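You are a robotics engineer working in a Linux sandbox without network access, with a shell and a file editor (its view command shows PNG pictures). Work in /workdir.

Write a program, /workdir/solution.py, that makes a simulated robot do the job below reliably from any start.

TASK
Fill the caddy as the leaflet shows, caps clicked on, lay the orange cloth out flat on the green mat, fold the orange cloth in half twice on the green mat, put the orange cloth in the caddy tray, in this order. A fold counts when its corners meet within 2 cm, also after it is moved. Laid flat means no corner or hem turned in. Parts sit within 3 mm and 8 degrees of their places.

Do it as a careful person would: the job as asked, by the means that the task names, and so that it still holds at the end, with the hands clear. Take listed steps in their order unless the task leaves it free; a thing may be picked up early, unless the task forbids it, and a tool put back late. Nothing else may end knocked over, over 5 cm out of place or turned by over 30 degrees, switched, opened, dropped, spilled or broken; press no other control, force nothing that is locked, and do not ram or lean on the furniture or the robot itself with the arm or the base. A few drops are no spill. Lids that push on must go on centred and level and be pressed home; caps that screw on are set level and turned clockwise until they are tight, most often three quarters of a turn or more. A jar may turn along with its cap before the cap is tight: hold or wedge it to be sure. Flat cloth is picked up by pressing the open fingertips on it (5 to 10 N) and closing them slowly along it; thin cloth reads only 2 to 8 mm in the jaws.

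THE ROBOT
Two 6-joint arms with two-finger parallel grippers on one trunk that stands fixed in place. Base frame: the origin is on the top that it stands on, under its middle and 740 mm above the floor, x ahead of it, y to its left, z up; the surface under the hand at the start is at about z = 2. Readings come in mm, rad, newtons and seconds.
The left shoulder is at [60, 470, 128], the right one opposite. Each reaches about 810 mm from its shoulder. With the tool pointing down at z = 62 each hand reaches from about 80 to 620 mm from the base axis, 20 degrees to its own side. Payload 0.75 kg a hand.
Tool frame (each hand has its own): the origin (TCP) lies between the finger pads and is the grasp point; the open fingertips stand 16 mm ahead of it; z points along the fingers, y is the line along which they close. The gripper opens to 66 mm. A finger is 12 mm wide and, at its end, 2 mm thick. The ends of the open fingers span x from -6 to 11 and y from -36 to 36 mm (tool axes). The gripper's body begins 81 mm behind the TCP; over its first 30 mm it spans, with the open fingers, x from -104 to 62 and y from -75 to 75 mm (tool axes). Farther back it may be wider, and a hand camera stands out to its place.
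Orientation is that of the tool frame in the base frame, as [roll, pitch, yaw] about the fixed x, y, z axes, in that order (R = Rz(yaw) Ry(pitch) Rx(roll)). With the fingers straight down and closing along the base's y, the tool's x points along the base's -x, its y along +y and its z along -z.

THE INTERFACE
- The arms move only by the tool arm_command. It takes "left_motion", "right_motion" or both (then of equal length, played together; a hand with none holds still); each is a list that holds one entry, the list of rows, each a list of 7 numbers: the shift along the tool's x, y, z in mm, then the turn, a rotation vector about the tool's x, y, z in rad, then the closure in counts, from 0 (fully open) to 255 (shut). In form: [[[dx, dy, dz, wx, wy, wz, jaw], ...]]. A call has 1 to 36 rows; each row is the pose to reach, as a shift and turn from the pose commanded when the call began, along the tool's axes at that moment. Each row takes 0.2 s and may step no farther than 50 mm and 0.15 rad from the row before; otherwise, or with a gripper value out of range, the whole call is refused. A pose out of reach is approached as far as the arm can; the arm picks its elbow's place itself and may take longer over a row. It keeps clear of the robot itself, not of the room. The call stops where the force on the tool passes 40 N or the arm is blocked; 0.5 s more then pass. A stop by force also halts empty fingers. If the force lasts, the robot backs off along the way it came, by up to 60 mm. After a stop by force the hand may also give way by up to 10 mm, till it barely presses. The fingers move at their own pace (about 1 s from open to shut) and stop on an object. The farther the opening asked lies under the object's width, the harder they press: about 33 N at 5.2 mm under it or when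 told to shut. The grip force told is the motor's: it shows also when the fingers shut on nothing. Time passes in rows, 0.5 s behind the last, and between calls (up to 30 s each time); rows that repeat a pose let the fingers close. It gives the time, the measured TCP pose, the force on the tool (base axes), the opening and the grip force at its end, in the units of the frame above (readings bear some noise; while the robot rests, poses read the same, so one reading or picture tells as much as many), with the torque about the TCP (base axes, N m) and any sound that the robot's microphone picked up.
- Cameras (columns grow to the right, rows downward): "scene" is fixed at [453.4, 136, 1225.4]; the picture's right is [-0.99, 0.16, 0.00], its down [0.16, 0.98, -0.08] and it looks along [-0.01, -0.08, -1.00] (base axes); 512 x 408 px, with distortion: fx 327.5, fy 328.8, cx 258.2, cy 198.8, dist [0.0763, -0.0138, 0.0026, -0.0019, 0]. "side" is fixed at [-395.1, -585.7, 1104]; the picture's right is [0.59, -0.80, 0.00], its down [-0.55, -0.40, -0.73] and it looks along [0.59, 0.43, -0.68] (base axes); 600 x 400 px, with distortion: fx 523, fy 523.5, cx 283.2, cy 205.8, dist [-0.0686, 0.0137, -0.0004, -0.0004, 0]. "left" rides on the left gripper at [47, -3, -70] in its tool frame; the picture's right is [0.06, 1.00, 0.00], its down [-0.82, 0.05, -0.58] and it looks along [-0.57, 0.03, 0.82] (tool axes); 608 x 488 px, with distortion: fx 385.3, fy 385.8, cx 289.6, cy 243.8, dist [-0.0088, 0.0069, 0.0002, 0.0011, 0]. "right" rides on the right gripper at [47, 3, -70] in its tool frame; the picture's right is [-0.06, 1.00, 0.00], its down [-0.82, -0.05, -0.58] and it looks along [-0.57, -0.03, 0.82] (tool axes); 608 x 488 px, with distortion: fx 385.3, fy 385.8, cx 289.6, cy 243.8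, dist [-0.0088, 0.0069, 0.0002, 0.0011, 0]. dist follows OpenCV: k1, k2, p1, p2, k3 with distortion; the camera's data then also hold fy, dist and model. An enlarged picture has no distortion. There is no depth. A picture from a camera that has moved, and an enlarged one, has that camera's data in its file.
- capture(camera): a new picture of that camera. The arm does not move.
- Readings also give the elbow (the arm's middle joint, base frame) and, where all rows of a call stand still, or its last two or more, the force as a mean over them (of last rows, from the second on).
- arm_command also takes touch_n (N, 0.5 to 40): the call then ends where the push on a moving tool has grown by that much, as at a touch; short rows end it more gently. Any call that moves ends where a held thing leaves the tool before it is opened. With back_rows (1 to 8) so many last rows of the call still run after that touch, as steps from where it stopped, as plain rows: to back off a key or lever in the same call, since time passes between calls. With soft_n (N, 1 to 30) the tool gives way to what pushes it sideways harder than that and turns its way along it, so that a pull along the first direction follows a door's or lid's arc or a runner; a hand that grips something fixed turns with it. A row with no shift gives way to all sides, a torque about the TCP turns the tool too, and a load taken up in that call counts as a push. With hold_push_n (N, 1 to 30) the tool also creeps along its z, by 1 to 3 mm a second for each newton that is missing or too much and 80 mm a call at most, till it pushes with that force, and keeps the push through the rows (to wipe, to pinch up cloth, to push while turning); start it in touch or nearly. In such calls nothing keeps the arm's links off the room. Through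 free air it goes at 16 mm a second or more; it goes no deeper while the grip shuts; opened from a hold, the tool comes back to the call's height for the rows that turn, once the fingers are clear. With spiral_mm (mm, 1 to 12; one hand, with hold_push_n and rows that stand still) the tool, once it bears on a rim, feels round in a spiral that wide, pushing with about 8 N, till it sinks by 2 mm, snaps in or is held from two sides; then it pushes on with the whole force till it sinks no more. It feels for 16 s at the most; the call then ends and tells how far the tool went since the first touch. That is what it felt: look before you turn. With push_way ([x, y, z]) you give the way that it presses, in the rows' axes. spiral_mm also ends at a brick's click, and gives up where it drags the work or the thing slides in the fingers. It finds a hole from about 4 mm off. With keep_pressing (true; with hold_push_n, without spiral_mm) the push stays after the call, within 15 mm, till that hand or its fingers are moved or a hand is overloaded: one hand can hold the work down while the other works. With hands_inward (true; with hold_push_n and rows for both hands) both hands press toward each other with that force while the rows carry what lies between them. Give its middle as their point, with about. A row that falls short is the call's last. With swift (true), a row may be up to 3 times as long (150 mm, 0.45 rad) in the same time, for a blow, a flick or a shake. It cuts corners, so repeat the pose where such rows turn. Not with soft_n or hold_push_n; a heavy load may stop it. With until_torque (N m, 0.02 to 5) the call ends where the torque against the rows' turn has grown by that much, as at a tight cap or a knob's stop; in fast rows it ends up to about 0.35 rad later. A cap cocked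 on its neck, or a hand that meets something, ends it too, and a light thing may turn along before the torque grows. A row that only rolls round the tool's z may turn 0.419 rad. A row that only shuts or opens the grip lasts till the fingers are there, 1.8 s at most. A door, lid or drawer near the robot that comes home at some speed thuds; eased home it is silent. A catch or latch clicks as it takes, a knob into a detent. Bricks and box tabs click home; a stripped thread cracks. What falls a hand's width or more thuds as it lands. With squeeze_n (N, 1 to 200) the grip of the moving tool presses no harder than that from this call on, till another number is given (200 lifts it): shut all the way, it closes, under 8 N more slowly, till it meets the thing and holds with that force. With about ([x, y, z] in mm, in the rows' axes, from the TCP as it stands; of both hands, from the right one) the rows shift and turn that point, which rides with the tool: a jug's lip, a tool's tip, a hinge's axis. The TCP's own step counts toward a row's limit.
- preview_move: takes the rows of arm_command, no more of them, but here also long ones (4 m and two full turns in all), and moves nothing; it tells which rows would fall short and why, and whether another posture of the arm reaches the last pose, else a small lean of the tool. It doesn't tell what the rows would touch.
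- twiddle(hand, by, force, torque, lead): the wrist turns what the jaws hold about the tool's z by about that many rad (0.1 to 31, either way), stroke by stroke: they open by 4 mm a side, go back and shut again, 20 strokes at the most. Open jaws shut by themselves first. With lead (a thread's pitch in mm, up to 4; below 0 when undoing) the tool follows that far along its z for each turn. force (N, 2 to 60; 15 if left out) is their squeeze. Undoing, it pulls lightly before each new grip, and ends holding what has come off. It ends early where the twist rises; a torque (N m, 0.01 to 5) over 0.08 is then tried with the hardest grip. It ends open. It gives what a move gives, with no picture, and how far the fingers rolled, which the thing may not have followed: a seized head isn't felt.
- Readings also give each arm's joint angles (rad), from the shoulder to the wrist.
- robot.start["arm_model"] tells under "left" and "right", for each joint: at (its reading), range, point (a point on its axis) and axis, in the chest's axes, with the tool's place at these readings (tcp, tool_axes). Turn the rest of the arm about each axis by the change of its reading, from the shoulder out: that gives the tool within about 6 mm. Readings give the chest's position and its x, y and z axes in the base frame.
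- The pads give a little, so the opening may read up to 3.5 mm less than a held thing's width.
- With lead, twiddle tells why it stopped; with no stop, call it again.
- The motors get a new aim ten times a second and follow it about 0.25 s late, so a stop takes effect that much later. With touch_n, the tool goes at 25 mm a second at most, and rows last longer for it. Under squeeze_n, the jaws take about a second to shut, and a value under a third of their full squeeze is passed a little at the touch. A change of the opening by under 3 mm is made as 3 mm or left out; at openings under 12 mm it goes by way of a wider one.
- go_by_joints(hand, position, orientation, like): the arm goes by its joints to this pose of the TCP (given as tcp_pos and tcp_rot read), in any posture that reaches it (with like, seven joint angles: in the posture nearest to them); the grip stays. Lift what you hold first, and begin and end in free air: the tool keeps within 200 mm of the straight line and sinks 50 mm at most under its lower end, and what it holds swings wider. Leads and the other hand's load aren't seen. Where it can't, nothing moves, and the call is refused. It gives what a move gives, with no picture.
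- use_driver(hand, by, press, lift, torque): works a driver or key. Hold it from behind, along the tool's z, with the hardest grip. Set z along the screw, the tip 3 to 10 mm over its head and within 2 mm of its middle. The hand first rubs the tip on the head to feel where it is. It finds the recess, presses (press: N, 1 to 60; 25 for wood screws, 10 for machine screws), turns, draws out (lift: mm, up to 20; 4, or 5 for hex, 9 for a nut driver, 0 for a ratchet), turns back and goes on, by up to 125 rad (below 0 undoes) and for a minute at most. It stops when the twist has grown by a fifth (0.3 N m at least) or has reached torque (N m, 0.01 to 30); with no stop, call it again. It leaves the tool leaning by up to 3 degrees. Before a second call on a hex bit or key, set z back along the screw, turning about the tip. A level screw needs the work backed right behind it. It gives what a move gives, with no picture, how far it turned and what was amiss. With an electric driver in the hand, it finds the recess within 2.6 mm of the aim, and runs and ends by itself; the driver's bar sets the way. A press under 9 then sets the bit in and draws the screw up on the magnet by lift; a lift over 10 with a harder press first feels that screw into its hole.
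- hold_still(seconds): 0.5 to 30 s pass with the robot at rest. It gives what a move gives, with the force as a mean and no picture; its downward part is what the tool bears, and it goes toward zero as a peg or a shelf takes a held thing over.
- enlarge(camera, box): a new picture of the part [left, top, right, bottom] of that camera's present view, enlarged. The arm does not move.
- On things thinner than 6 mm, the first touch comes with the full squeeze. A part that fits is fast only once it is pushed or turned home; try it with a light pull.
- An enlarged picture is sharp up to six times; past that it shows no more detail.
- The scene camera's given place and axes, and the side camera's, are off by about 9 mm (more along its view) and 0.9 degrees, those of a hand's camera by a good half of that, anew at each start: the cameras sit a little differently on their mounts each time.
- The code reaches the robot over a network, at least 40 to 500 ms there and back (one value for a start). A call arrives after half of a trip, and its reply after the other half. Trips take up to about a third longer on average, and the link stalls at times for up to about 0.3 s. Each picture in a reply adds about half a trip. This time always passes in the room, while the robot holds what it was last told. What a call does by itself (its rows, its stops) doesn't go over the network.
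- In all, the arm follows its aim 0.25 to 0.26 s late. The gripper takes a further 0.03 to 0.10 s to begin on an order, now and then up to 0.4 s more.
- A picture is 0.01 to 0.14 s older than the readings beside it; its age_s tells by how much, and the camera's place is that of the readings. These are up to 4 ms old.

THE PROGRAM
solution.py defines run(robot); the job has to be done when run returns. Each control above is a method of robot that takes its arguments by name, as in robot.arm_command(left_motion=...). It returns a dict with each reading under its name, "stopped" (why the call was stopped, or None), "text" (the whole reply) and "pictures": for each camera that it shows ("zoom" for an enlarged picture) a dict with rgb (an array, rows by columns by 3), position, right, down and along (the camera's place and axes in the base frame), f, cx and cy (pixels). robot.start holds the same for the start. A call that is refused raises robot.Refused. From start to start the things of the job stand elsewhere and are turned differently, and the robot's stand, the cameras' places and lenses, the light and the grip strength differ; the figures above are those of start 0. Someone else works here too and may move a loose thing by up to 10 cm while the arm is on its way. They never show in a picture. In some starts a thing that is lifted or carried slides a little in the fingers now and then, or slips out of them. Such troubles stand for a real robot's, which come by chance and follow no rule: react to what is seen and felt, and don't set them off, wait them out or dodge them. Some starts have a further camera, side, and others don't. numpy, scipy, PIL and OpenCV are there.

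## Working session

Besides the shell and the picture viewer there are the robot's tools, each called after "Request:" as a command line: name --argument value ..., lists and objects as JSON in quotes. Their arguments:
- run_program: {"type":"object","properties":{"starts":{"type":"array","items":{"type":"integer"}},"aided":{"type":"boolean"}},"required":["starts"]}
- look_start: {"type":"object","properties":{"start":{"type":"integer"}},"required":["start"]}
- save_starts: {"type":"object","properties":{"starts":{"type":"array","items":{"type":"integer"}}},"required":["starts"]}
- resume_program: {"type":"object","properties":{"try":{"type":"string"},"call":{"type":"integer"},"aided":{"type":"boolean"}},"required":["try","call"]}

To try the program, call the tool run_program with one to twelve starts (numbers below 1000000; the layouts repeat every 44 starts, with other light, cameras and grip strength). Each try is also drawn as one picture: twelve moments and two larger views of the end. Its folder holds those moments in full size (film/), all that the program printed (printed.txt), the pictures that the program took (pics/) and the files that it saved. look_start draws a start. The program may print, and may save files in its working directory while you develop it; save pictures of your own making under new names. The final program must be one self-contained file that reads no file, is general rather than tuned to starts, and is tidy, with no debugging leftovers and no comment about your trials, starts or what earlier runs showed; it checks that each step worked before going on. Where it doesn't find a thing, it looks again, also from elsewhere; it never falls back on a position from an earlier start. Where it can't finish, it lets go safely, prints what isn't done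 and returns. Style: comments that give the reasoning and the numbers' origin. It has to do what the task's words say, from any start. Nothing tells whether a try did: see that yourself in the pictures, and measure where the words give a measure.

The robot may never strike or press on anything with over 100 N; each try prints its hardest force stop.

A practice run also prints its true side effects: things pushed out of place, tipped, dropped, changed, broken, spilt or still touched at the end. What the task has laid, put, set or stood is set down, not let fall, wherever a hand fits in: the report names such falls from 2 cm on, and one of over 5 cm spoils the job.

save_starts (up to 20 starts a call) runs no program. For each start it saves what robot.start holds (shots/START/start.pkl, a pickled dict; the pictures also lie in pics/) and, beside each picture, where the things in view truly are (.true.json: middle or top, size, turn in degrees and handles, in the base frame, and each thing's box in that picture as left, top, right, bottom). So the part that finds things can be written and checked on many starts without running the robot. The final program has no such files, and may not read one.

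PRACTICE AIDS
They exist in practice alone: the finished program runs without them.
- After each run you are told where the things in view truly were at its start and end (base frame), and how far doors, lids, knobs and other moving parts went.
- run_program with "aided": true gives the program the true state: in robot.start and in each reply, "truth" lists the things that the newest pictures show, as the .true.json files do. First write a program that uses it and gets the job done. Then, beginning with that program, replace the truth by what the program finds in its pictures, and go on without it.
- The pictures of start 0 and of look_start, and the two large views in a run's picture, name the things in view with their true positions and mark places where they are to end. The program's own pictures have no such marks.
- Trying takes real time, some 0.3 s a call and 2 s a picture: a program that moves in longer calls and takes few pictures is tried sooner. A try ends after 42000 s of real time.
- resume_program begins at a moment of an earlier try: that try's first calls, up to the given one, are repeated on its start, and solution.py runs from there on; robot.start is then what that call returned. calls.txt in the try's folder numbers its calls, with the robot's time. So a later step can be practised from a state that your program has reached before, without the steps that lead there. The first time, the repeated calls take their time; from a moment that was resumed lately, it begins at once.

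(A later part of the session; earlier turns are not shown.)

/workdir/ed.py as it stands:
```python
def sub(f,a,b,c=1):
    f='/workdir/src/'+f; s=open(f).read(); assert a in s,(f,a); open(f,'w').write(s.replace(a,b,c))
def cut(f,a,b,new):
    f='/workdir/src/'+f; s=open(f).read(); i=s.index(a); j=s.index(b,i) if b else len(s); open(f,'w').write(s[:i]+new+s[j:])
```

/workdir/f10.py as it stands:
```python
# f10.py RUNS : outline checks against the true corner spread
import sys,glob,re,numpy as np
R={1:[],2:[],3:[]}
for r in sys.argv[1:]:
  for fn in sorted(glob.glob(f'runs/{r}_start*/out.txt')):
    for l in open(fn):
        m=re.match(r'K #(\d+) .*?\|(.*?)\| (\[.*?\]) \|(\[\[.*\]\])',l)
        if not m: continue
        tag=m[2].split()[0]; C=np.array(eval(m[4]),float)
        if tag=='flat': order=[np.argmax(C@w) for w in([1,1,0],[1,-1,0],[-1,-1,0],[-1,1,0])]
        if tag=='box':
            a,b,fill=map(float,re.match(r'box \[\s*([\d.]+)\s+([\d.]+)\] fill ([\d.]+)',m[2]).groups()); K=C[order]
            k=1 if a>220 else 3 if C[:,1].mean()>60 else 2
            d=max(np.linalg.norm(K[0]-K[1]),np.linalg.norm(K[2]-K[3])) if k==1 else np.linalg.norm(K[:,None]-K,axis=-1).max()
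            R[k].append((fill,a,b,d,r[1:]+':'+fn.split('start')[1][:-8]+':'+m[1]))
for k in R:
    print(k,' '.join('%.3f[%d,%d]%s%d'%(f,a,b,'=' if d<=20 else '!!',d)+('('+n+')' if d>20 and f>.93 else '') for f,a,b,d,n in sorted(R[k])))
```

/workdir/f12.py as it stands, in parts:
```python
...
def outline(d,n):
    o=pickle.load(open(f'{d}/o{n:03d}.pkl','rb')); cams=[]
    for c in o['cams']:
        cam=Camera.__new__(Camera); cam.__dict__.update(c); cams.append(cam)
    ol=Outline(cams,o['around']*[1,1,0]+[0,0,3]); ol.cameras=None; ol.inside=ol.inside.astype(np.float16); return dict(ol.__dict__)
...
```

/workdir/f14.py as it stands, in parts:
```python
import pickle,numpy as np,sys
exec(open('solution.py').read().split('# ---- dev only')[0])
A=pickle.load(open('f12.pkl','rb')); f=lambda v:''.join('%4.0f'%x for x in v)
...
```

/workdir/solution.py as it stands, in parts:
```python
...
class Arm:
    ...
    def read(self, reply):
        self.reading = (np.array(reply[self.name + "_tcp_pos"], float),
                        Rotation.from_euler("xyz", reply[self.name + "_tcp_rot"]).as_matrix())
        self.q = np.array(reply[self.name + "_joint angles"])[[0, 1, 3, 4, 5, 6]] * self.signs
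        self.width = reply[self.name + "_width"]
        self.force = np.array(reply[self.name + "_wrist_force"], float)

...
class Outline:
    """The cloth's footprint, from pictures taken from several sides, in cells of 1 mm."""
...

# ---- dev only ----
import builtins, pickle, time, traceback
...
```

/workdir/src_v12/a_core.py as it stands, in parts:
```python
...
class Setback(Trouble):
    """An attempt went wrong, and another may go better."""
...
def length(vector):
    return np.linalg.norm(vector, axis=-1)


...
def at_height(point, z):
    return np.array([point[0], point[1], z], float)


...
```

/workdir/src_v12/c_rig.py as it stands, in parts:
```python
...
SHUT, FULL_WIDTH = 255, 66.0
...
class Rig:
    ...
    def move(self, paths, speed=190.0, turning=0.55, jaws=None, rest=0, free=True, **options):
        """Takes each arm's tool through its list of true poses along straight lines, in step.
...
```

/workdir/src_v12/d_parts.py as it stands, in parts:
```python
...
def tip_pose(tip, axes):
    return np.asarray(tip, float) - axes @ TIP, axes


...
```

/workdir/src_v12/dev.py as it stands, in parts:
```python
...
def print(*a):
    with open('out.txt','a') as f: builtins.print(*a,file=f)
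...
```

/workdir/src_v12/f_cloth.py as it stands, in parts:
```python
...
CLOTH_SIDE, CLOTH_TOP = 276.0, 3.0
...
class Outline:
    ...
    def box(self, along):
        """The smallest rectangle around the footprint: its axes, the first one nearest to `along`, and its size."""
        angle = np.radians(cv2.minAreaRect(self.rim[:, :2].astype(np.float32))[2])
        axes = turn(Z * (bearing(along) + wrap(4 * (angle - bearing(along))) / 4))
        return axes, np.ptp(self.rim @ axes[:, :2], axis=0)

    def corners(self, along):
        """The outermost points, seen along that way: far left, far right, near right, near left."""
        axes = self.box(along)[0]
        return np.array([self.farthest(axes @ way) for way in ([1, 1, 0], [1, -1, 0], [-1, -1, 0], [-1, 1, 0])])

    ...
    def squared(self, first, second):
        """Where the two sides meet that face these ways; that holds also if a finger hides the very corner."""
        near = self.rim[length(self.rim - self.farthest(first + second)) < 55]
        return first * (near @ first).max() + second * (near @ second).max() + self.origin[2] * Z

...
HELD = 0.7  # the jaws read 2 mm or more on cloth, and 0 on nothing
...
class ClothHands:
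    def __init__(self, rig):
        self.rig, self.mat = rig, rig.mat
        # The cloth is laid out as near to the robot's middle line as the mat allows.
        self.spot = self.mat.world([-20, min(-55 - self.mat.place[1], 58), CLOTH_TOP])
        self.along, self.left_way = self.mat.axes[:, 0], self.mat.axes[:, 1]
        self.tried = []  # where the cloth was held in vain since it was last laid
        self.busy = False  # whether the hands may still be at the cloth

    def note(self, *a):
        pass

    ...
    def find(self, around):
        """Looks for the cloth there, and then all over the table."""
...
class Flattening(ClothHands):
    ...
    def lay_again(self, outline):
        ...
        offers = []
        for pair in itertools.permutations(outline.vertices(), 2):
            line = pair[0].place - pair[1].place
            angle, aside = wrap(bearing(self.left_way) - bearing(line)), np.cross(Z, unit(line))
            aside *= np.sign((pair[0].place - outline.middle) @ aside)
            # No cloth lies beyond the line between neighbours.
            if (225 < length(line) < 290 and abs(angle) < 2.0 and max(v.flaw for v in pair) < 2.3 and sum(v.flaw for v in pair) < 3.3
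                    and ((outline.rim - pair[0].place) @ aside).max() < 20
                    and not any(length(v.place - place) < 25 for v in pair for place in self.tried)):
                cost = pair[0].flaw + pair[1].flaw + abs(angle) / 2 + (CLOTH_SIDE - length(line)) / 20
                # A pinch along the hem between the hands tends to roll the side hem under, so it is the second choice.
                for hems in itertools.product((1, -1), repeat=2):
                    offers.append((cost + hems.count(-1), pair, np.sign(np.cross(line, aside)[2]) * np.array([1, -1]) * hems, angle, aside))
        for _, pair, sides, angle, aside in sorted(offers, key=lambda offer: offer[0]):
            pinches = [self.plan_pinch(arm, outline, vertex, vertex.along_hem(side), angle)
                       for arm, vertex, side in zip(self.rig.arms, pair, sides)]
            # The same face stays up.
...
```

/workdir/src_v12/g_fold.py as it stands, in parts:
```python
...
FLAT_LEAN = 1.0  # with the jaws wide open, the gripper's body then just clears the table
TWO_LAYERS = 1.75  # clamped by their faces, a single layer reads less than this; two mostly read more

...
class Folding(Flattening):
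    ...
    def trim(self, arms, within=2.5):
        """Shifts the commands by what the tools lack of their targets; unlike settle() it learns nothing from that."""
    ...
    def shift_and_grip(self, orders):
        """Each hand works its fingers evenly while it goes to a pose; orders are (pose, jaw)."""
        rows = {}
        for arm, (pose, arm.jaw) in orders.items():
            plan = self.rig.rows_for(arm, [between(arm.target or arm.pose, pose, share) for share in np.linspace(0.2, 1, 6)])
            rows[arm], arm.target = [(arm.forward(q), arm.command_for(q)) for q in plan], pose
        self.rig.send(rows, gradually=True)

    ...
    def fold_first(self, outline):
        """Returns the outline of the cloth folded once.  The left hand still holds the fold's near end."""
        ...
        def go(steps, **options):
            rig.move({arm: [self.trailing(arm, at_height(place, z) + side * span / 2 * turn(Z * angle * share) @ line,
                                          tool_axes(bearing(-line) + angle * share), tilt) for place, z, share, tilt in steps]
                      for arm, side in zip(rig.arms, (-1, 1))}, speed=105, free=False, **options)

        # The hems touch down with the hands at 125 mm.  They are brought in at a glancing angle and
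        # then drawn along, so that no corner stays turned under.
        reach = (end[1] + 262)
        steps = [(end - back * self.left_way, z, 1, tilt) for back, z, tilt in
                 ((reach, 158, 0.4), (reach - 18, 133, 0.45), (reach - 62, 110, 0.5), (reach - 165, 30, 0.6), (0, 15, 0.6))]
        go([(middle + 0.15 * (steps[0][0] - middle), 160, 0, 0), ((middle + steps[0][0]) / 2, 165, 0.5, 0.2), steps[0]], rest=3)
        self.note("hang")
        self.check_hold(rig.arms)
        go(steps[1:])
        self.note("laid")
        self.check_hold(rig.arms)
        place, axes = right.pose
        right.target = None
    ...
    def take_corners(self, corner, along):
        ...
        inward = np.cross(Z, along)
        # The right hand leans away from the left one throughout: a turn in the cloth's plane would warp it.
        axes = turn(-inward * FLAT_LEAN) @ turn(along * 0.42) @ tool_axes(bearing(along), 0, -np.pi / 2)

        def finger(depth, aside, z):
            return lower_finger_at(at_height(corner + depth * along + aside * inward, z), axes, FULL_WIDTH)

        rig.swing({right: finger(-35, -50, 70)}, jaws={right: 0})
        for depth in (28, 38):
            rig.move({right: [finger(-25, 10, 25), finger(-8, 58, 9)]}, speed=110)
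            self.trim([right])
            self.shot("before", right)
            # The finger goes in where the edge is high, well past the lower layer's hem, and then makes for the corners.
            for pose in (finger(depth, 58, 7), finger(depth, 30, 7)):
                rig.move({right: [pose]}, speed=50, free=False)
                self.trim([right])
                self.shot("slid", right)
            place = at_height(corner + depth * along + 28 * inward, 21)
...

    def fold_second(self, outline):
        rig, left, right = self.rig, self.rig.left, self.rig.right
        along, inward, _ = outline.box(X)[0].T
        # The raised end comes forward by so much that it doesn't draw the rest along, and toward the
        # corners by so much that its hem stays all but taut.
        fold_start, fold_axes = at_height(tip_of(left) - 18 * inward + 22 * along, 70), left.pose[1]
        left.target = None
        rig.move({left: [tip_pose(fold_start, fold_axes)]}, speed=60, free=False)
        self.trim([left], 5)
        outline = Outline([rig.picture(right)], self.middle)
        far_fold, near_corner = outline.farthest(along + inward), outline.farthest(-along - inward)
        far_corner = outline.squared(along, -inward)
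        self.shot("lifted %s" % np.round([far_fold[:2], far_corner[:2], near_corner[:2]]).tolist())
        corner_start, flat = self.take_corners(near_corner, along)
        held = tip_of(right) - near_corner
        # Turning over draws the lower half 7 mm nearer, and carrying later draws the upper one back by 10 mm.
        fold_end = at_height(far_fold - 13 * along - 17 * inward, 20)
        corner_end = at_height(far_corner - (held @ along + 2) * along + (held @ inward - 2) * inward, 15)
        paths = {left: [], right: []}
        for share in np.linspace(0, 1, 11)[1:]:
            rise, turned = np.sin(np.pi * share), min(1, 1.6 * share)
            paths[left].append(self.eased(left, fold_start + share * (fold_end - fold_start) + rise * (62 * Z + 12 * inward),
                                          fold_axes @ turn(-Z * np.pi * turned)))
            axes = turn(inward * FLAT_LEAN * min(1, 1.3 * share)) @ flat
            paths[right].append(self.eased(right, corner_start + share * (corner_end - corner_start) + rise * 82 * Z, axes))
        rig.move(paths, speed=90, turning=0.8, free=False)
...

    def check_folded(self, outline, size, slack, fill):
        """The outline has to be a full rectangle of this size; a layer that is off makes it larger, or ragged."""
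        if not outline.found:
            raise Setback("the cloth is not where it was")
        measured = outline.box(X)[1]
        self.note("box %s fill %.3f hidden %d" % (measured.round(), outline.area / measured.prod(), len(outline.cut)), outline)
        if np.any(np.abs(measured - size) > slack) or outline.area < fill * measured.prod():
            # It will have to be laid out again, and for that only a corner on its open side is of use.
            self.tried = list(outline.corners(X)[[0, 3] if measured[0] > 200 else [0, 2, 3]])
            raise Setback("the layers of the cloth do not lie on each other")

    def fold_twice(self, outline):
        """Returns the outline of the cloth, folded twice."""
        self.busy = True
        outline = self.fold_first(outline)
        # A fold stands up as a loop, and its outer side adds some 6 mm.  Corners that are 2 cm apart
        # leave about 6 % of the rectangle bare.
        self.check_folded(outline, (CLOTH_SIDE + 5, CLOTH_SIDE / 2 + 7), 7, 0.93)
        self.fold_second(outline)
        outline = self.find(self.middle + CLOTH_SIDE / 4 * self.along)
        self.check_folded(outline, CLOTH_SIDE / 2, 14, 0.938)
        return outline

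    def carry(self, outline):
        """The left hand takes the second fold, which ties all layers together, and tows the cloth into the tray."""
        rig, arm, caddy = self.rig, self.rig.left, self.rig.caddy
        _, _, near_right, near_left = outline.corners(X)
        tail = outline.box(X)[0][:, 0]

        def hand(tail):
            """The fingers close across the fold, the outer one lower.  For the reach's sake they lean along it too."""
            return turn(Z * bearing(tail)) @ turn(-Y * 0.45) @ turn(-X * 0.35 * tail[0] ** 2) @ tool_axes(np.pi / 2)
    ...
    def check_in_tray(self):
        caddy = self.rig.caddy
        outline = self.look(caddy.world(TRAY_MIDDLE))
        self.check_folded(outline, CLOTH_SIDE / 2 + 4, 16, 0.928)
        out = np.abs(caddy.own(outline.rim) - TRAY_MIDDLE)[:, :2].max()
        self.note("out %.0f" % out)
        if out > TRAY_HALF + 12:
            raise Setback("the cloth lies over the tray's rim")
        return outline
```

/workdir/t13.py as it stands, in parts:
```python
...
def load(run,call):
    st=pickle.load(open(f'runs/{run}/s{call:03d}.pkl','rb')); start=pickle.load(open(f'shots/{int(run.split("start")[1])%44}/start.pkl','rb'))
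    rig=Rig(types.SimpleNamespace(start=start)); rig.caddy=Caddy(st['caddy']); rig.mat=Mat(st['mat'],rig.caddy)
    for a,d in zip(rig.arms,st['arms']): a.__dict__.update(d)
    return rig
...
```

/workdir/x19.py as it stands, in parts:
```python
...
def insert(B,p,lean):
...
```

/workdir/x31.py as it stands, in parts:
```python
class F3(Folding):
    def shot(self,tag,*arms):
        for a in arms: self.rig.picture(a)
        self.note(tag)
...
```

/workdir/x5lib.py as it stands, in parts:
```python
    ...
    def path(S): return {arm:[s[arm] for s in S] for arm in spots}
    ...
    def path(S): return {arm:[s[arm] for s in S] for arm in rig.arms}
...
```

```bash
cd /workdir && sed -n 291,500p src/f_cloth.py; python3 f10.py 062 063 | tail -1 | cut -c1-900
```

```text
        """The tool's axes with which a wipe has room; first those with the fingertips one behind the other."""
        ahead = yaw_along(shift, arm.heading(start))
        for spin in sorted(np.arange(-2.8, 2.81, 0.4), key=abs):
            poses = [self.hand_at(arm, start + step, ahead + spin, True) for step in (0 * Z, shift, 70 * Z)]
            if all(poses):
                axes = max((pose[1] for pose in poses[:2]), key=lambda axes: axes[2, 2])
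                if all(self.gap(tip_pose(start + share * shift, axes)) > 3 for share in (0, 0.5, 1)):
                    yield axes

    def lift(self, arms, height):
        for arm in arms:
            arm.target = None
        self.rig.move({arm: [self.eased(arm, tip_of(arm) + height * Z, arm.pose[1])] for arm in arms}, speed=120, free=False)
        for arm in arms:
            self.rig.fix_aim(arm)

    def let_go(self):
        """Leaves what the hands still hold of the cloth on the mat, and takes them away."""
        rig = self.rig
        last = next((arm for arm in rig.arms if holds(arm) and np.any(np.abs(self.mat.own(tip_of(arm))) > [*MAT_HALF, 40])), None)
        others = [arm for arm in rig.arms if arm is not last]
        rig.stay({arm: jaw_for(max(arm.width, 50)) for arm in others}, rows=2)
        rig.go_home(others)
        if last:
            # It comes down aslant, toward the hand's own side, so that the cloth doesn't pile up.
            rig.rise([last])
            rig.fix_aim(last)
            side = np.sign(last.shoulder[1]) * Y
            for place in (at_height(290 * X - 60 * side, 290), at_height(self.spot - 20 * X + 140 * side, 16)):
                rig.swing({last: self.eased(last, place, tool_axes(last.heading(place)))})
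            self.tried.append(place)
            rig.stay({last: jaw_for(50)}, rows=2)
            rig.go_home([last])
        self.busy = False


# ---------------------------------------------------------------------------
# Laying the cloth out flat.
#
# A cloth that hangs from one corner has the opposite one lowest, and one that hangs from both has
# the other two lowest.  So the right hand trails the heap out by a corner, the left takes the far
# one, and they lay the cloth down as a triangle.  The right hand changes over to its apex, and
# they lay it again from these two neighbours.  The last wrinkles are wiped out.
# ---------------------------------------------------------------------------

# The trail runs near the robot, where the right hand gets high enough and the left one reaches its far end.
TRAIL_START, TRAIL_END = np.array([230.0, 20.0, CLOTH_TOP]), np.array([230.0, -415.0, CLOTH_TOP])

NARROWEST = 185.0  # between upright hands, each 150 mm wide
# A corner that lies flat has less flaw than the first; one whose tip is turned in, more than the
# second.  In between are tips that only curl up a little.
CLEAN, CURLED = 1.9, 3.3
RUBS = 6
TIME_LIMIT = 2400.0  # s; the whole job takes about 700 s when nothing goes wrong


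class Pinch:
    """One fingertip stays at `anchor`, and the other comes to it from `anchor + PINCH_WIDTH * out`."""

    def __init__(self, hands, arm, anchor, out, yaw, vertex):
        self.hands, self.arm, self.anchor, self.out, self.yaw, self.vertex = hands, arm, anchor, out, yaw, vertex
        self.beyond, self.planned_only = vertex.place - anchor, True

    def moved(self, anchor, angle=0.0):
        other = copy.copy(self)
        other.anchor, other.yaw = anchor, self.yaw + angle
        other.out, other.beyond = turn(Z * angle) @ self.out, turn(Z * angle) @ self.beyond
        return other

    def open_pose(self, height=0.0, grounded=True):
        tip = self.anchor + self.out * PINCH_WIDTH / 2 + Z * height
        return self.hands.hand_at(self.arm, tip, self.yaw, grounded, self.planned_only)

    def pose(self, height=0.0, grounded=False):
        return self.hands.hand_at(self.arm, self.anchor + Z * height, self.yaw, grounded, self.planned_only)


def trail_turn(vertex):
    """The turn that has a vertex lead the trail, as far as the wrist allows."""
    return np.clip(wrap(bearing(-Y) - bearing(vertex.outward)), -1.6, 1.6)


class Flattening(ClothHands):
    def plan_pinch(self, arm, outline, vertex, out, angle=0.0):
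        """A pinch that closes along `out`, which is along a hem: the cloth buckles most readily that way.

        Of the two yaws that do so, the hand takes the one that suits a later turn by `angle`.
        """
        own = arm.heading(vertex.place) - angle / 2
        for twist in (0, 0.2, -0.2, 0.4, -0.4):
            along = turn(Z * twist) @ out
            anchor = outline.pinch_near(vertex.place, along, PINCH_WIDTH, 7) - along * PINCH_WIDTH / 2
            pinch = Pinch(self, arm, anchor, along, yaw_along(along, own), vertex)
            if pinch.open_pose(0) and pinch.open_pose(110, False) and pinch.pose(0, True) and pinch.pose(40):
                return pinch
        return None

    def take(self, outline, pinches):
        """Each hand pinches up its vertex, after a look from close by; one that misses tries farther in."""
        rig, cameras = self.rig, outline.cameras
        self.tried += [p.vertex.place for p in pinches]
        self.hover({p.arm: p.open_pose(110, False) for p in pinches})
        for inset in (7, 11, 16):
            spots = {}
            for p in pinches:
                close = Outline(cameras + [rig.picture(p.arm)], p.vertex.place, 110)
                near = close.rim[length(close.rim - p.vertex.place) < 48] if close.found else []
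                if not len(near):
                    raise Setback("the cloth is not where it was")
                vertex = near[np.argmax(near @ p.vertex.outward)]
                middle = close.pinch_near(vertex, p.out, PINCH_WIDTH, inset)
                p.anchor = middle - p.out * PINCH_WIDTH / 2
                p.beyond, p.planned_only = vertex - p.anchor, False
                spots[p.arm] = (middle, needed(p.open_pose())[1])
            self.touch(spots, PINCH_WIDTH, 6)
            self.slide({p.arm: (-PINCH_WIDTH / 2 * p.out, SHUT) for p in pinches}, 6)
            self.note("shut")
            pinches, cameras = [p for p in pinches if not holds(p.arm)], []
            if not pinches:
                return
            self.lift([p.arm for p in pinches], 35)
            rig.move({p.arm: [needed(p.open_pose(110, False))] for p in pinches}, jaws={p.arm: 0 for p in pinches})
        raise Setback("the pinch missed the cloth")

    def release(self, pinches, height=5):
        """Lets go just above the table: a tip that is turned under would be pressed into a lasting crease.

        The inner finger stays, and the outer one brushes the ridge outward.
        """
        self.rig.move({p.arm: [needed(p.pose(height))] for p in pinches}, speed=50, free=False)
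        self.slide({p.arm: (22 * p.out, jaw_for(44)) for p in pinches}, 0, 2)
        self.note("open")
        self.lift([p.arm for p in pinches], 120)

    def trail_path(self, pinch, angle, scale=1.0):
        """Up to where the cloth hangs free, and down to the right at a flat angle; `scale` is for a cloth that hangs short."""
        way = scale * (TRAIL_END - TRAIL_START)
        stages = [(pinch.anchor, 40, 0), (0.6 * pinch.anchor + 0.4 * TRAIL_START, 230, 0.3), (TRAIL_START - 60 * Y, 372 * scale, 1),
                  (TRAIL_START, 372 * scale, 1), (TRAIL_START + 0.3 * way, 300 * scale, 1), (TRAIL_START + 0.88 * way, 30, 1), (TRAIL_START + way, 24, 1)]
        path = [needed(pinch.moved(place, angle * share).pose(height)) for place, height, share in stages]
        return needed(pinch.arm.follows(path) and path), pinch.moved(TRAIL_START + way, angle)

    def take_first(self, outline):
        """The right hand pinches up the vertex that is most like a free corner, and sticks out the most."""
        # On a tight heap few vertices look like corners, so there it counts more which is handy.
        looks, handy = (1, 1) if outline.area < 0.235 * CLOTH_SIDE ** 2 else (1.5, 0.2)

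        def worth(vertex):
            offset = vertex.place - outline.middle
            return (looks * vertex.belief + (length(offset) - handy * offset[1]) / 200
                    - sum(length(vertex.place - place) < 25 for place in self.tried))

        for vertex, side in itertools.product(sorted(outline.vertices(), key=worth, reverse=True), (1, -1)):
            try:
                pinch = needed(self.plan_pinch(self.rig.right, outline, vertex, vertex.along_hem(side), trail_turn(vertex)))
                self.trail_path(pinch, trail_turn(vertex))
            except Setback:
                continue
            self.note("trail", outline, [vertex])
            self.take(outline, [pinch])
            return pinch
        self.fetch(outline)
        raise Setback("the cloth lay out of the right hand's reach")

    def fetch(self, outline):
        """Takes hold of the cloth anywhere, so that let_go() brings it to the mat."""
        for place in sorted(outline.rim[::25], key=lambda place: length(place - self.spot)):
            tip = outline.pinch_near(place, Y, 44, 12) + 14 * Z
            for arm in self.rig.arms:
                pose = self.hand_at(arm, tip, yaw_along(Y, arm.heading(tip)), True)
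                if pose and outline.depth([tip])[0] > 10:
                    self.hover({arm: self.eased(arm, tip + 110 * Z, pose[1])})
                    self.pinch({arm: (tip, pose[1])}, 44)
                    self.lift([arm], 90)
                    return
        raise Trouble("the cloth lies out of reach")

    def look_closely(self, place):
        outline = self.look(place, 340, False)
        if not outline.found:
            raise Setback("the cloth is not where it was")
        return outline

    def take_opposite(self, outline):
        """The right hand trails the cloth out and keeps hold; the left one pinches up the corner that came last."""
        rig = self.rig
        held = self.take_first(outline)
        angle, scale = trail_turn(held.vertex), 1.0
        for _ in range(3):
            path, held = self.trail_path(held, angle, scale)
            rig.move({held.arm: path[:4]}, speed=170, turning=0.9, rest=2, free=False)
            rig.move({held.arm: path[4:]}, speed=170, free=False)
            self.check_hold([held.arm])
            outline = self.look_closely(held.anchor + 330 * scale * Y)
            vertex = Vertex(outline.rim, outline.farthest(Y))
            pinch = next(filter(None, (self.plan_pinch(rig.left, outline, vertex, vertex.along_hem(side), np.pi / 4) for side in (-1, 1))), None)
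            self.note("far %.1f/%.0f%s" % (vertex.flaw, length(vertex.place - held.anchor), "-" if not pinch else "S" if pinch.out[0] < 0 else "T"), outline, [vertex])
            if pinch:
                self.take(outline, [pinch])
                return pinch, held
            # A cloth that hung short has ended beyond the left hand's reach, so it is trailed again, less far.
            angle, scale = 0, np.clip((length(vertex.place - held.anchor) + 10) / 372, 0.65, scale - 0.05)
            rig.swing({rig.left: rig.home(rig.left)})
        raise Setback("the far corner is out of reach")

    def room_for(self, poses):
        """A pose in which the left hand, with the corner that it holds, is out of the way of the right one in these."""
        left = self.rig.left
        away = np.cross(Z, unit(at_height(tip_of(left) - poses[0][0], 0)))
        options = (tip_pose(tip_of(left) + rise * Z, turn(away * lean) @ left.pose[1])
3 0.892[160,141]!!21 0.912[156,138]!!23 0.925[151,138]!!30 0.927[153,148]!!28 0.940[147,136]=12 0.942[144,137]=17 0.942[147,134]=12 0.943[146,140]=18 0.945[149,143]!!33(63:60:493) 0.950[145,137]=7 0.952[145,137]=9 0.952[146,137]=4 0.958[145,137]=6 0.958[146,135]=5 0.958[146,136]=16 0.959[146,148]!!36(63:43:699) 0.961[147,133]=7 0.966[146,132]=11
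```

```bash
cd /workdir && cat > f16.py <<'E'
import pickle,numpy as np,sys
A=pickle.load(open('f12.pkl','rb')); f=lambda v:''.join('%4.0f'%x for x in v)
print('id | left tip - L4 | right tip - L4 (first slid) | L3-L4 before | L4 move slid1 | L4 move slid2, z | w')
for a in A:
    if a['id']<'062': continue
    ev=[e for e in a['ev'] if e[0] in('before','slid','clamped')][:4]
    if len(ev)<4 or ev[3][0]!='clamped': continue
    b,s1,s2,c=ev; P=b[2][3]*[1,1,0]
    print(a['id'][1:].ljust(6),f(s1[4][0]-P),'|',f(s1[4][1]-P),'|',f(b[2][2]-b[2][3]),'|',f(s1[2][3]-P),'|',f(s2[2][3]-P),'|',f(c[2][3]-P),c[3][1],'!!' if s2[2][3][2]<12 else '')
E
python3 f16.py | head -40
```

```text
id | left tip - L4 | right tip - L4 (first slid) | L3-L4 before | L4 move slid1 | L4 move slid2, z | w
62:44    32  99  70 |   48  59  34 |    6  -2   3 |    2  -3  10 |    4  -6  17 |    4  -9  31 1.6 
62:44    31  91  72 |   50  55  35 |    1  -4  -1 |    8   8   9 |   17   0   4 |   19   2   4 1.8 !!
62:45    30  95  71 |   47  58  35 |    0  -1   1 |    1   7   3 |    7  -8  12 |    4  -4  31 1.7 
62:45    37  90  75 |   47  62  36 |    0   2   1 |    1   3   3 |    6 -10  12 |    6 -11  28 1.7 
62:48    38  92  75 |   50  58  36 |    7   1   1 |    1   1   3 |    3  -7  18 |    3 -10  31 1.6 
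62:53    32  92  73 |   46  59  35 |    1   1   1 |    2   7   3 |    6  -2  20 |    5  -1  33 2.0 
62:56    34  89  71 |   48  54  37 |    0  -2   0 |    0   2   4 |    4  -9  20 |    8  -7  35 2.0 
62:58    35  95  73 |   49  58  35 |    3  -1   1 |    4   5   3 |   18   3   3 |   15  20   3 2.7 !!
62:58    15  85  75 |   43  43  35 |  -20  24   0 |   22   5   3 |   32 -10  10 |   32 -10   8 2.4 !!
62:63    32  95  74 |   49  60  35 |    7   1   4 |    1   5   3 |    5  -8  19 |    3  -7  33 1.9 
62:71    37  94  75 |   50  59  34 |    6   0   9 |    1   2   3 |    8  -4  20 |   11  -2  33 2.0 
62:77    36  87  72 |   59  47  34 |    6 -11   0 |    7   3   3 |   11  -8  22 |    6  -6  36 1.9 
62:79    33  93  71 |   45  58  34 |    5   1   1 |    0  -1   3 |    3  -8  18 |    3  -8  32 1.8 
62:85    33  90  75 |   49  55  37 |    2  -2   0 |    2  -1   9 |    5 -10  20 |    6 -10  36 2.0 
63:43    28  94  77 |   48  59  35 |    1   1   1 |    2   8   3 |    7  -8  17 |    7 -10  30 1.7 
63:49    31  91  75 |   48  54  36 |    2  -2   0 |    2   2   3 |    7  -8  18 |   11  -8  35 1.7 
63:50    36  95  74 |   48  61  35 |    6   1   1 |    1  -1   3 |    5  -9  20 |    5  -9  32 1.9 
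63:51    37 102  73 |   48  60  36 |   -1  29   5 |    1  -1  12 |    4   0  24 |    1   0  30 2.0 
63:52    30  93  71 |   47  55  34 |   -1  -3   1 |    2   3   8 |    5  -9  16 |   10 -12  32 1.7 
63:52    33 101  73 |   46  60  35 |   -3   4   3 |    0  -1   8 |    4  -5  18 |    5  -7  34 2.0 
63:55    34  89  79 |   49  56  36 |    4   3   2 |    0   1   3 |    7  -8  19 |    4  -3  34 1.9 
63:57    35  95  70 |   52  56  35 |    4  -3   0 |    1   1   4 |    8  -5  13 |   12 -10  29 1.7 
63:59    32  93  76 |   44  58  35 |    6   2   3 |    0   2   5 |    5  -4  22 |    3  -1  34 1.8 
63:60    28 100  70 |   46  61  34 |   -3   5   1 |    4   5   3 |   21  -4   3 |   19  -2  12 8.4 !!
63:61    34  91  73 |   46  56  36 |   -5  -1   0 |    2   5   3 |   11   1   5 |    0   5   3 1.6 !!
63:61    32  93  71 |   51  57  33 |    3   1   1 |    5  10   3 |   16   5   4 |   38   6   3 3.2 !!
63:77    35  89  77 |   48  53  35 |    1  -2   0 |    0   2   3 |    5  -6  21 |    4  -6  32 1.9 
```

```bash
cd /workdir && cat > f17.py <<'E'
import pickle,numpy as np,sys,cv2
exec(open('solution.py').read().split('# ---- dev only')[0])
A=pickle.load(open('f12.pkl','rb')); f=lambda v:''.join('%4.0f'%x for x in v)
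def O(d):
    o=Outline.__new__(Outline); o.__dict__.update(d); o.inside=o.inside.astype(np.float32); return o
ims=[]
for a in A:
    B=[e for e in a['ev'] if e[0]=='box']
    if len(B)<2 or a['id']<'063': continue
    o1,o2=O(a['ol'][1]),O(a['ol'][2]); im=np.full((300,300,3),255,np.uint8); c=o2.middle
    px=lambda P:np.round(np.c_[150-1.5*(P[:,1]-c[1]),150-1.5*(P[:,0]-c[0])]).astype(np.int32)
    cv2.polylines(im,[px(o1.rim)],True,(200,0,0)); cv2.polylines(im,[px(o2.rim)],True,(0,0,220))
    for k,p in enumerate(px(B[1][2])): cv2.circle(im,tuple(map(int,p)),2,(0,0,0) if k<2 else (0,150,0),-1)
    cv2.putText(im,a['id'],(100,150),0,.5,(0,0,0)); ims.append(im)
while len(ims)%5: ims.append(ims[0]*0)
cv2.imwrite('v/a.png',np.vstack([np.hstack(ims[i:i+5]) for i in range(0,len(ims),5)]))
E
python3 f17.py
```

```text
(no output)
```

View /workdir/v/a.png

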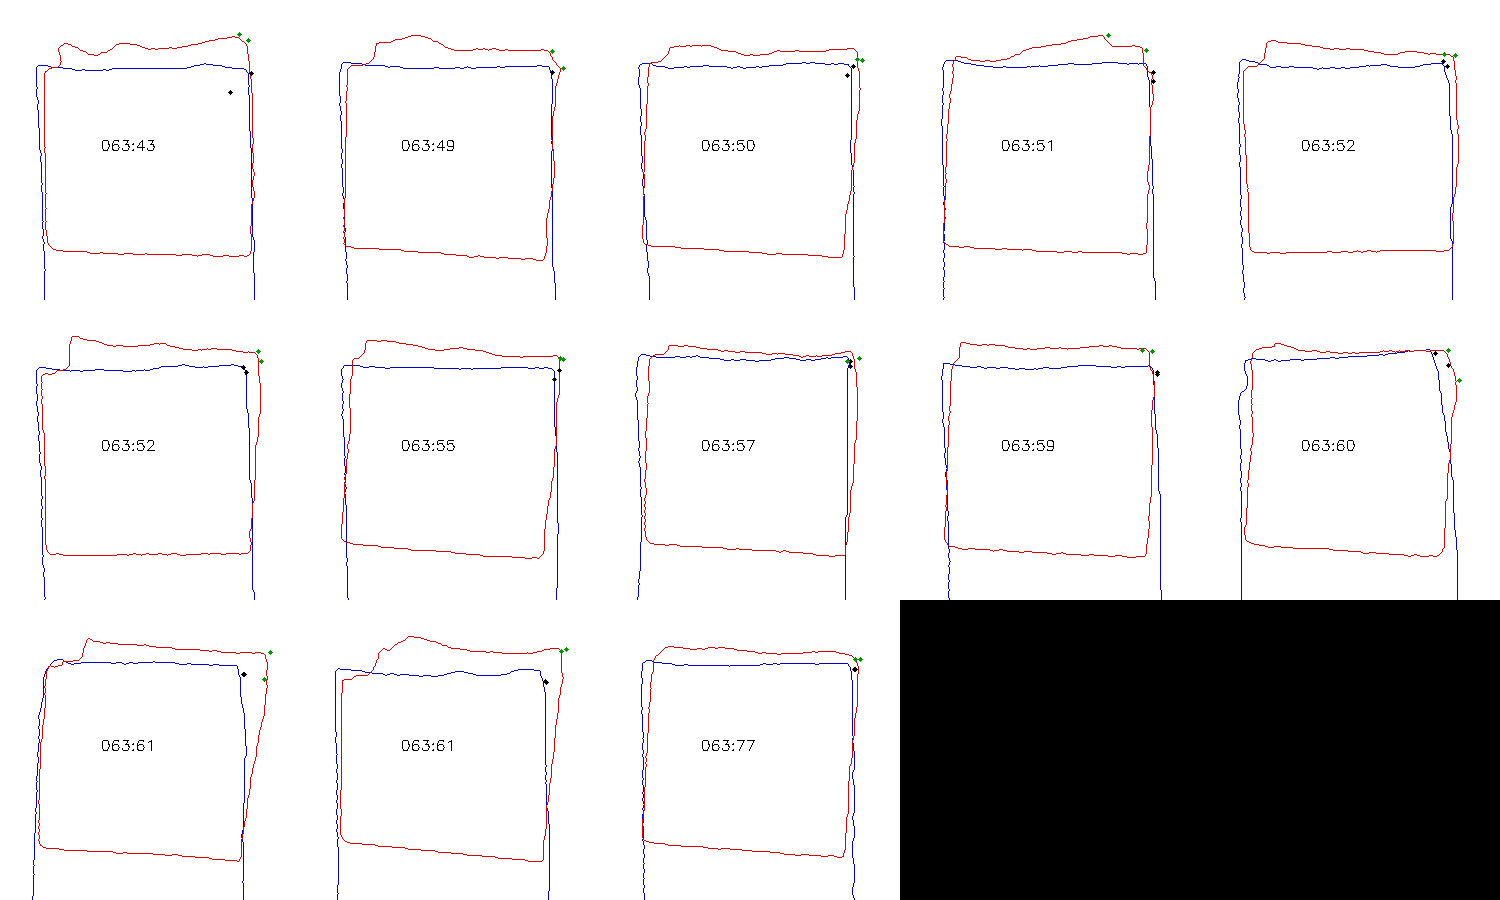

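```bash
cd /workdir && cat > p13.py <<'E'
import sys; sys.path.insert(0,'/workdir')
from ed import sub,cut
g='g_fold.py'
sub(g,"TWO_LAYERS = 1.75  # clamped by their faces, a single layer reads less than this; two mostly read more",
      "SMOOTH_LAYERS = 2.25  # two layers that are clamped smoothly by their faces read less than this")
sub(g,"""((reach, 158, 0.4), (reach - 18, 133, 0.45), (reach - 62, 110, 0.5), (reach - 165, 30, 0.6), (0, 15, 0.6))]""",
      """((reach, 158, 0.4), (reach - 10, 134, 0.42), (reach - 80, 114, 0.5), (reach - 172, 34, 0.6), (0, 15, 0.6))]""")
cut(g,"        for depth in (28, 38):\n            rig.move({right: [finger(-25, 10, 25)","    def fold_second(self, outline):",
'''        for _ in range(2):
            rig.move({right: [finger(-25, 10, 25), finger(-8, 64, 9)]}, speed=110)
            self.trim([right])
            self.shot("before", right)
            # The finger goes in where the edge is high, well past the lower layer's hem.  It draws
            # back as it makes for the corners: cloth that is pushed buckles, and cloth that is drawn doesn't.
            for pose in (finger(38, 64, 7), finger(26, 30, 13)):
                rig.move({right: [pose]}, speed=50, free=False)
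                self.trim([right])
                self.shot("slid", right)
            place = at_height(corner + 27 * along + 28 * inward, 22)
            self.shift_and_grip({right: (tip_pose(place, axes), SHUT)})
            self.shot("clamped", right)
            if HELD < right.width < SMOOTH_LAYERS:
                return place, axes
            self.shift_and_grip({right: (finger(26, 30, 14), 0)})
            rig.move({right: [finger(-25, 30, 14)]}, speed=60, free=False)
        raise Setback("the fingers did not get both corners smoothly")

''')
sub(g,"- 18 * inward + 22 * along, 70)","- 18 * inward + 25 * along, 77)")
sub(g,"        # Turning over draws the lower half 7 mm nearer, and carrying later draws the upper one back by 10 mm.\n",
      "        # The upper half slides some 12 mm on as it is let go.  It is left 5 mm long, since carrying draws it back by 8 mm.\n")
sub(g,"far_fold - 13 * along - 17 * inward","far_fold - 21 * along - 17 * inward")
sub(g,"(held @ along + 2) * along","(held @ along + 8) * along")
cut(g,"    def check_folded(self, outline, size, slack, fill):","    def carry(self, outline):",
'''    def check_folded(self, outline, size, slack, fill):
        """The outline has to be a full rectangle of this size; a layer that is off makes it larger, or ragged."""
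        if not outline.found:
            raise Setback("the cloth is not where it was")
        measured = outline.box(X)[1]
        self.note("box %s fill %.3f hidden %d" % (measured.round(), outline.area / measured.prod(), len(outline.cut)), outline)
        # Should it have to be laid out again, only a corner on its open side is of use.
        self.closed = list(outline.corners(X)[[0, 3] if measured[0] > 200 else [0, 2, 3]])
        if np.any(np.abs(measured - size) > slack) or outline.area < fill * measured.prod():
            raise Setback("the layers of the cloth do not lie on each other")

    def fold_twice(self, outline):
        """Returns the outline of the cloth, folded twice."""
        self.busy = True
        once = self.fold_first(outline)
        # A fold stands up as a loop, and its outer side adds some 6 mm.  Corners that are 2 cm apart
        # leave about 7 % of the rectangle bare.
        self.check_folded(once, (CLOTH_SIDE + 5, CLOTH_SIDE / 2 + 7), 7, 0.93)
        self.fold_second(once)
        twice = self.find(self.middle + CLOTH_SIDE / 4 * self.along)
        self.check_folded(twice, CLOTH_SIDE / 2, 14, 0.9)
        # No picture shows corners that lie under others, but it is known where they lay before.  Of the
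        # 2 cm allowed, 6 mm are left for the first fold, and for how far the second drew them along.
        along, inward, _ = once.box(X)[0].T
        beyond = twice.squared(along, -inward) - once.squared(along, -inward)
        self.note("beyond %s" % beyond[:2].round())
        if length(beyond) > 14.5:
            raise Setback("the corners of the second fold do not meet")
        return twice

''')
sub(g,"        self.check_folded(outline, CLOTH_SIDE / 2 + 4, 16, 0.928)\n",
      "        self.check_folded(outline, CLOTH_SIDE / 2 + 4, 14, 0.925)\n"
      "        # The two loops add 6 mm to the sides, and a half that has slid by 2 cm adds at least as much again.\n"
      "        if outline.box(X)[1].sum() > CLOTH_SIDE + 12.5:\n"
      "            raise Setback(\"the layers of the cloth have slid on each other\")\n")
f='f_cloth.py'
sub(f,"        self.busy = False  # whether","        self.closed = []  # the vertices of a folded cloth at which it has no corner\n        self.busy = False  # whether")
sub(f,"                    - sum(length(vertex.place - place) < 25 for place in self.tried))","                    - sum(length(vertex.place - place) < 25 for place in self.tried + 2 * self.closed))")
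sub(f,"for v in pair for place in self.tried)):","for v in pair for place in self.tried + self.closed)):")
sub(f,"        for inset in (7, 11, 16):\n","        # At a folded cloth's rim the fingers would get the lower layers too.\n        insets, self.closed = (16, 12, 7) if self.closed else (7, 11, 16), []\n        for inset in insets:\n")
sub(f,"        self.tried = []\n        return ends","        self.tried, self.closed = [], []\n        return ends") if False else None
E
python3 p13.py && grep -n "closed" src/*.py | head -20; cat ed.py | head -20
```

```text
src/f_cloth.py:176:        self.closed = []  # the vertices of a folded cloth at which it has no corner
src/f_cloth.py:395:        insets, self.closed = (16, 12, 7) if self.closed else (7, 11, 16), []
src/f_cloth.py:444:                    - sum(length(vertex.place - place) < 25 for place in self.tried + 2 * self.closed))
src/f_cloth.py:613:                    and not any(length(v.place - place) < 25 for v in pair for place in self.tried + self.closed)):
src/g_fold.py:201:        self.closed = list(outline.corners(X)[[0, 3] if measured[0] > 200 else [0, 2, 3]])
def sub(f,a,b,c=1):
    f='/workdir/src/'+f; s=open(f).read(); assert a in s,(f,a); open(f,'w').write(s.replace(a,b,c))
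def cut(f,a,b,new):
    f='/workdir/src/'+f; s=open(f).read(); i=s.index(a); j=s.index(b,i) if b else len(s); open(f,'w').write(s[:i]+new+s[j:])
```

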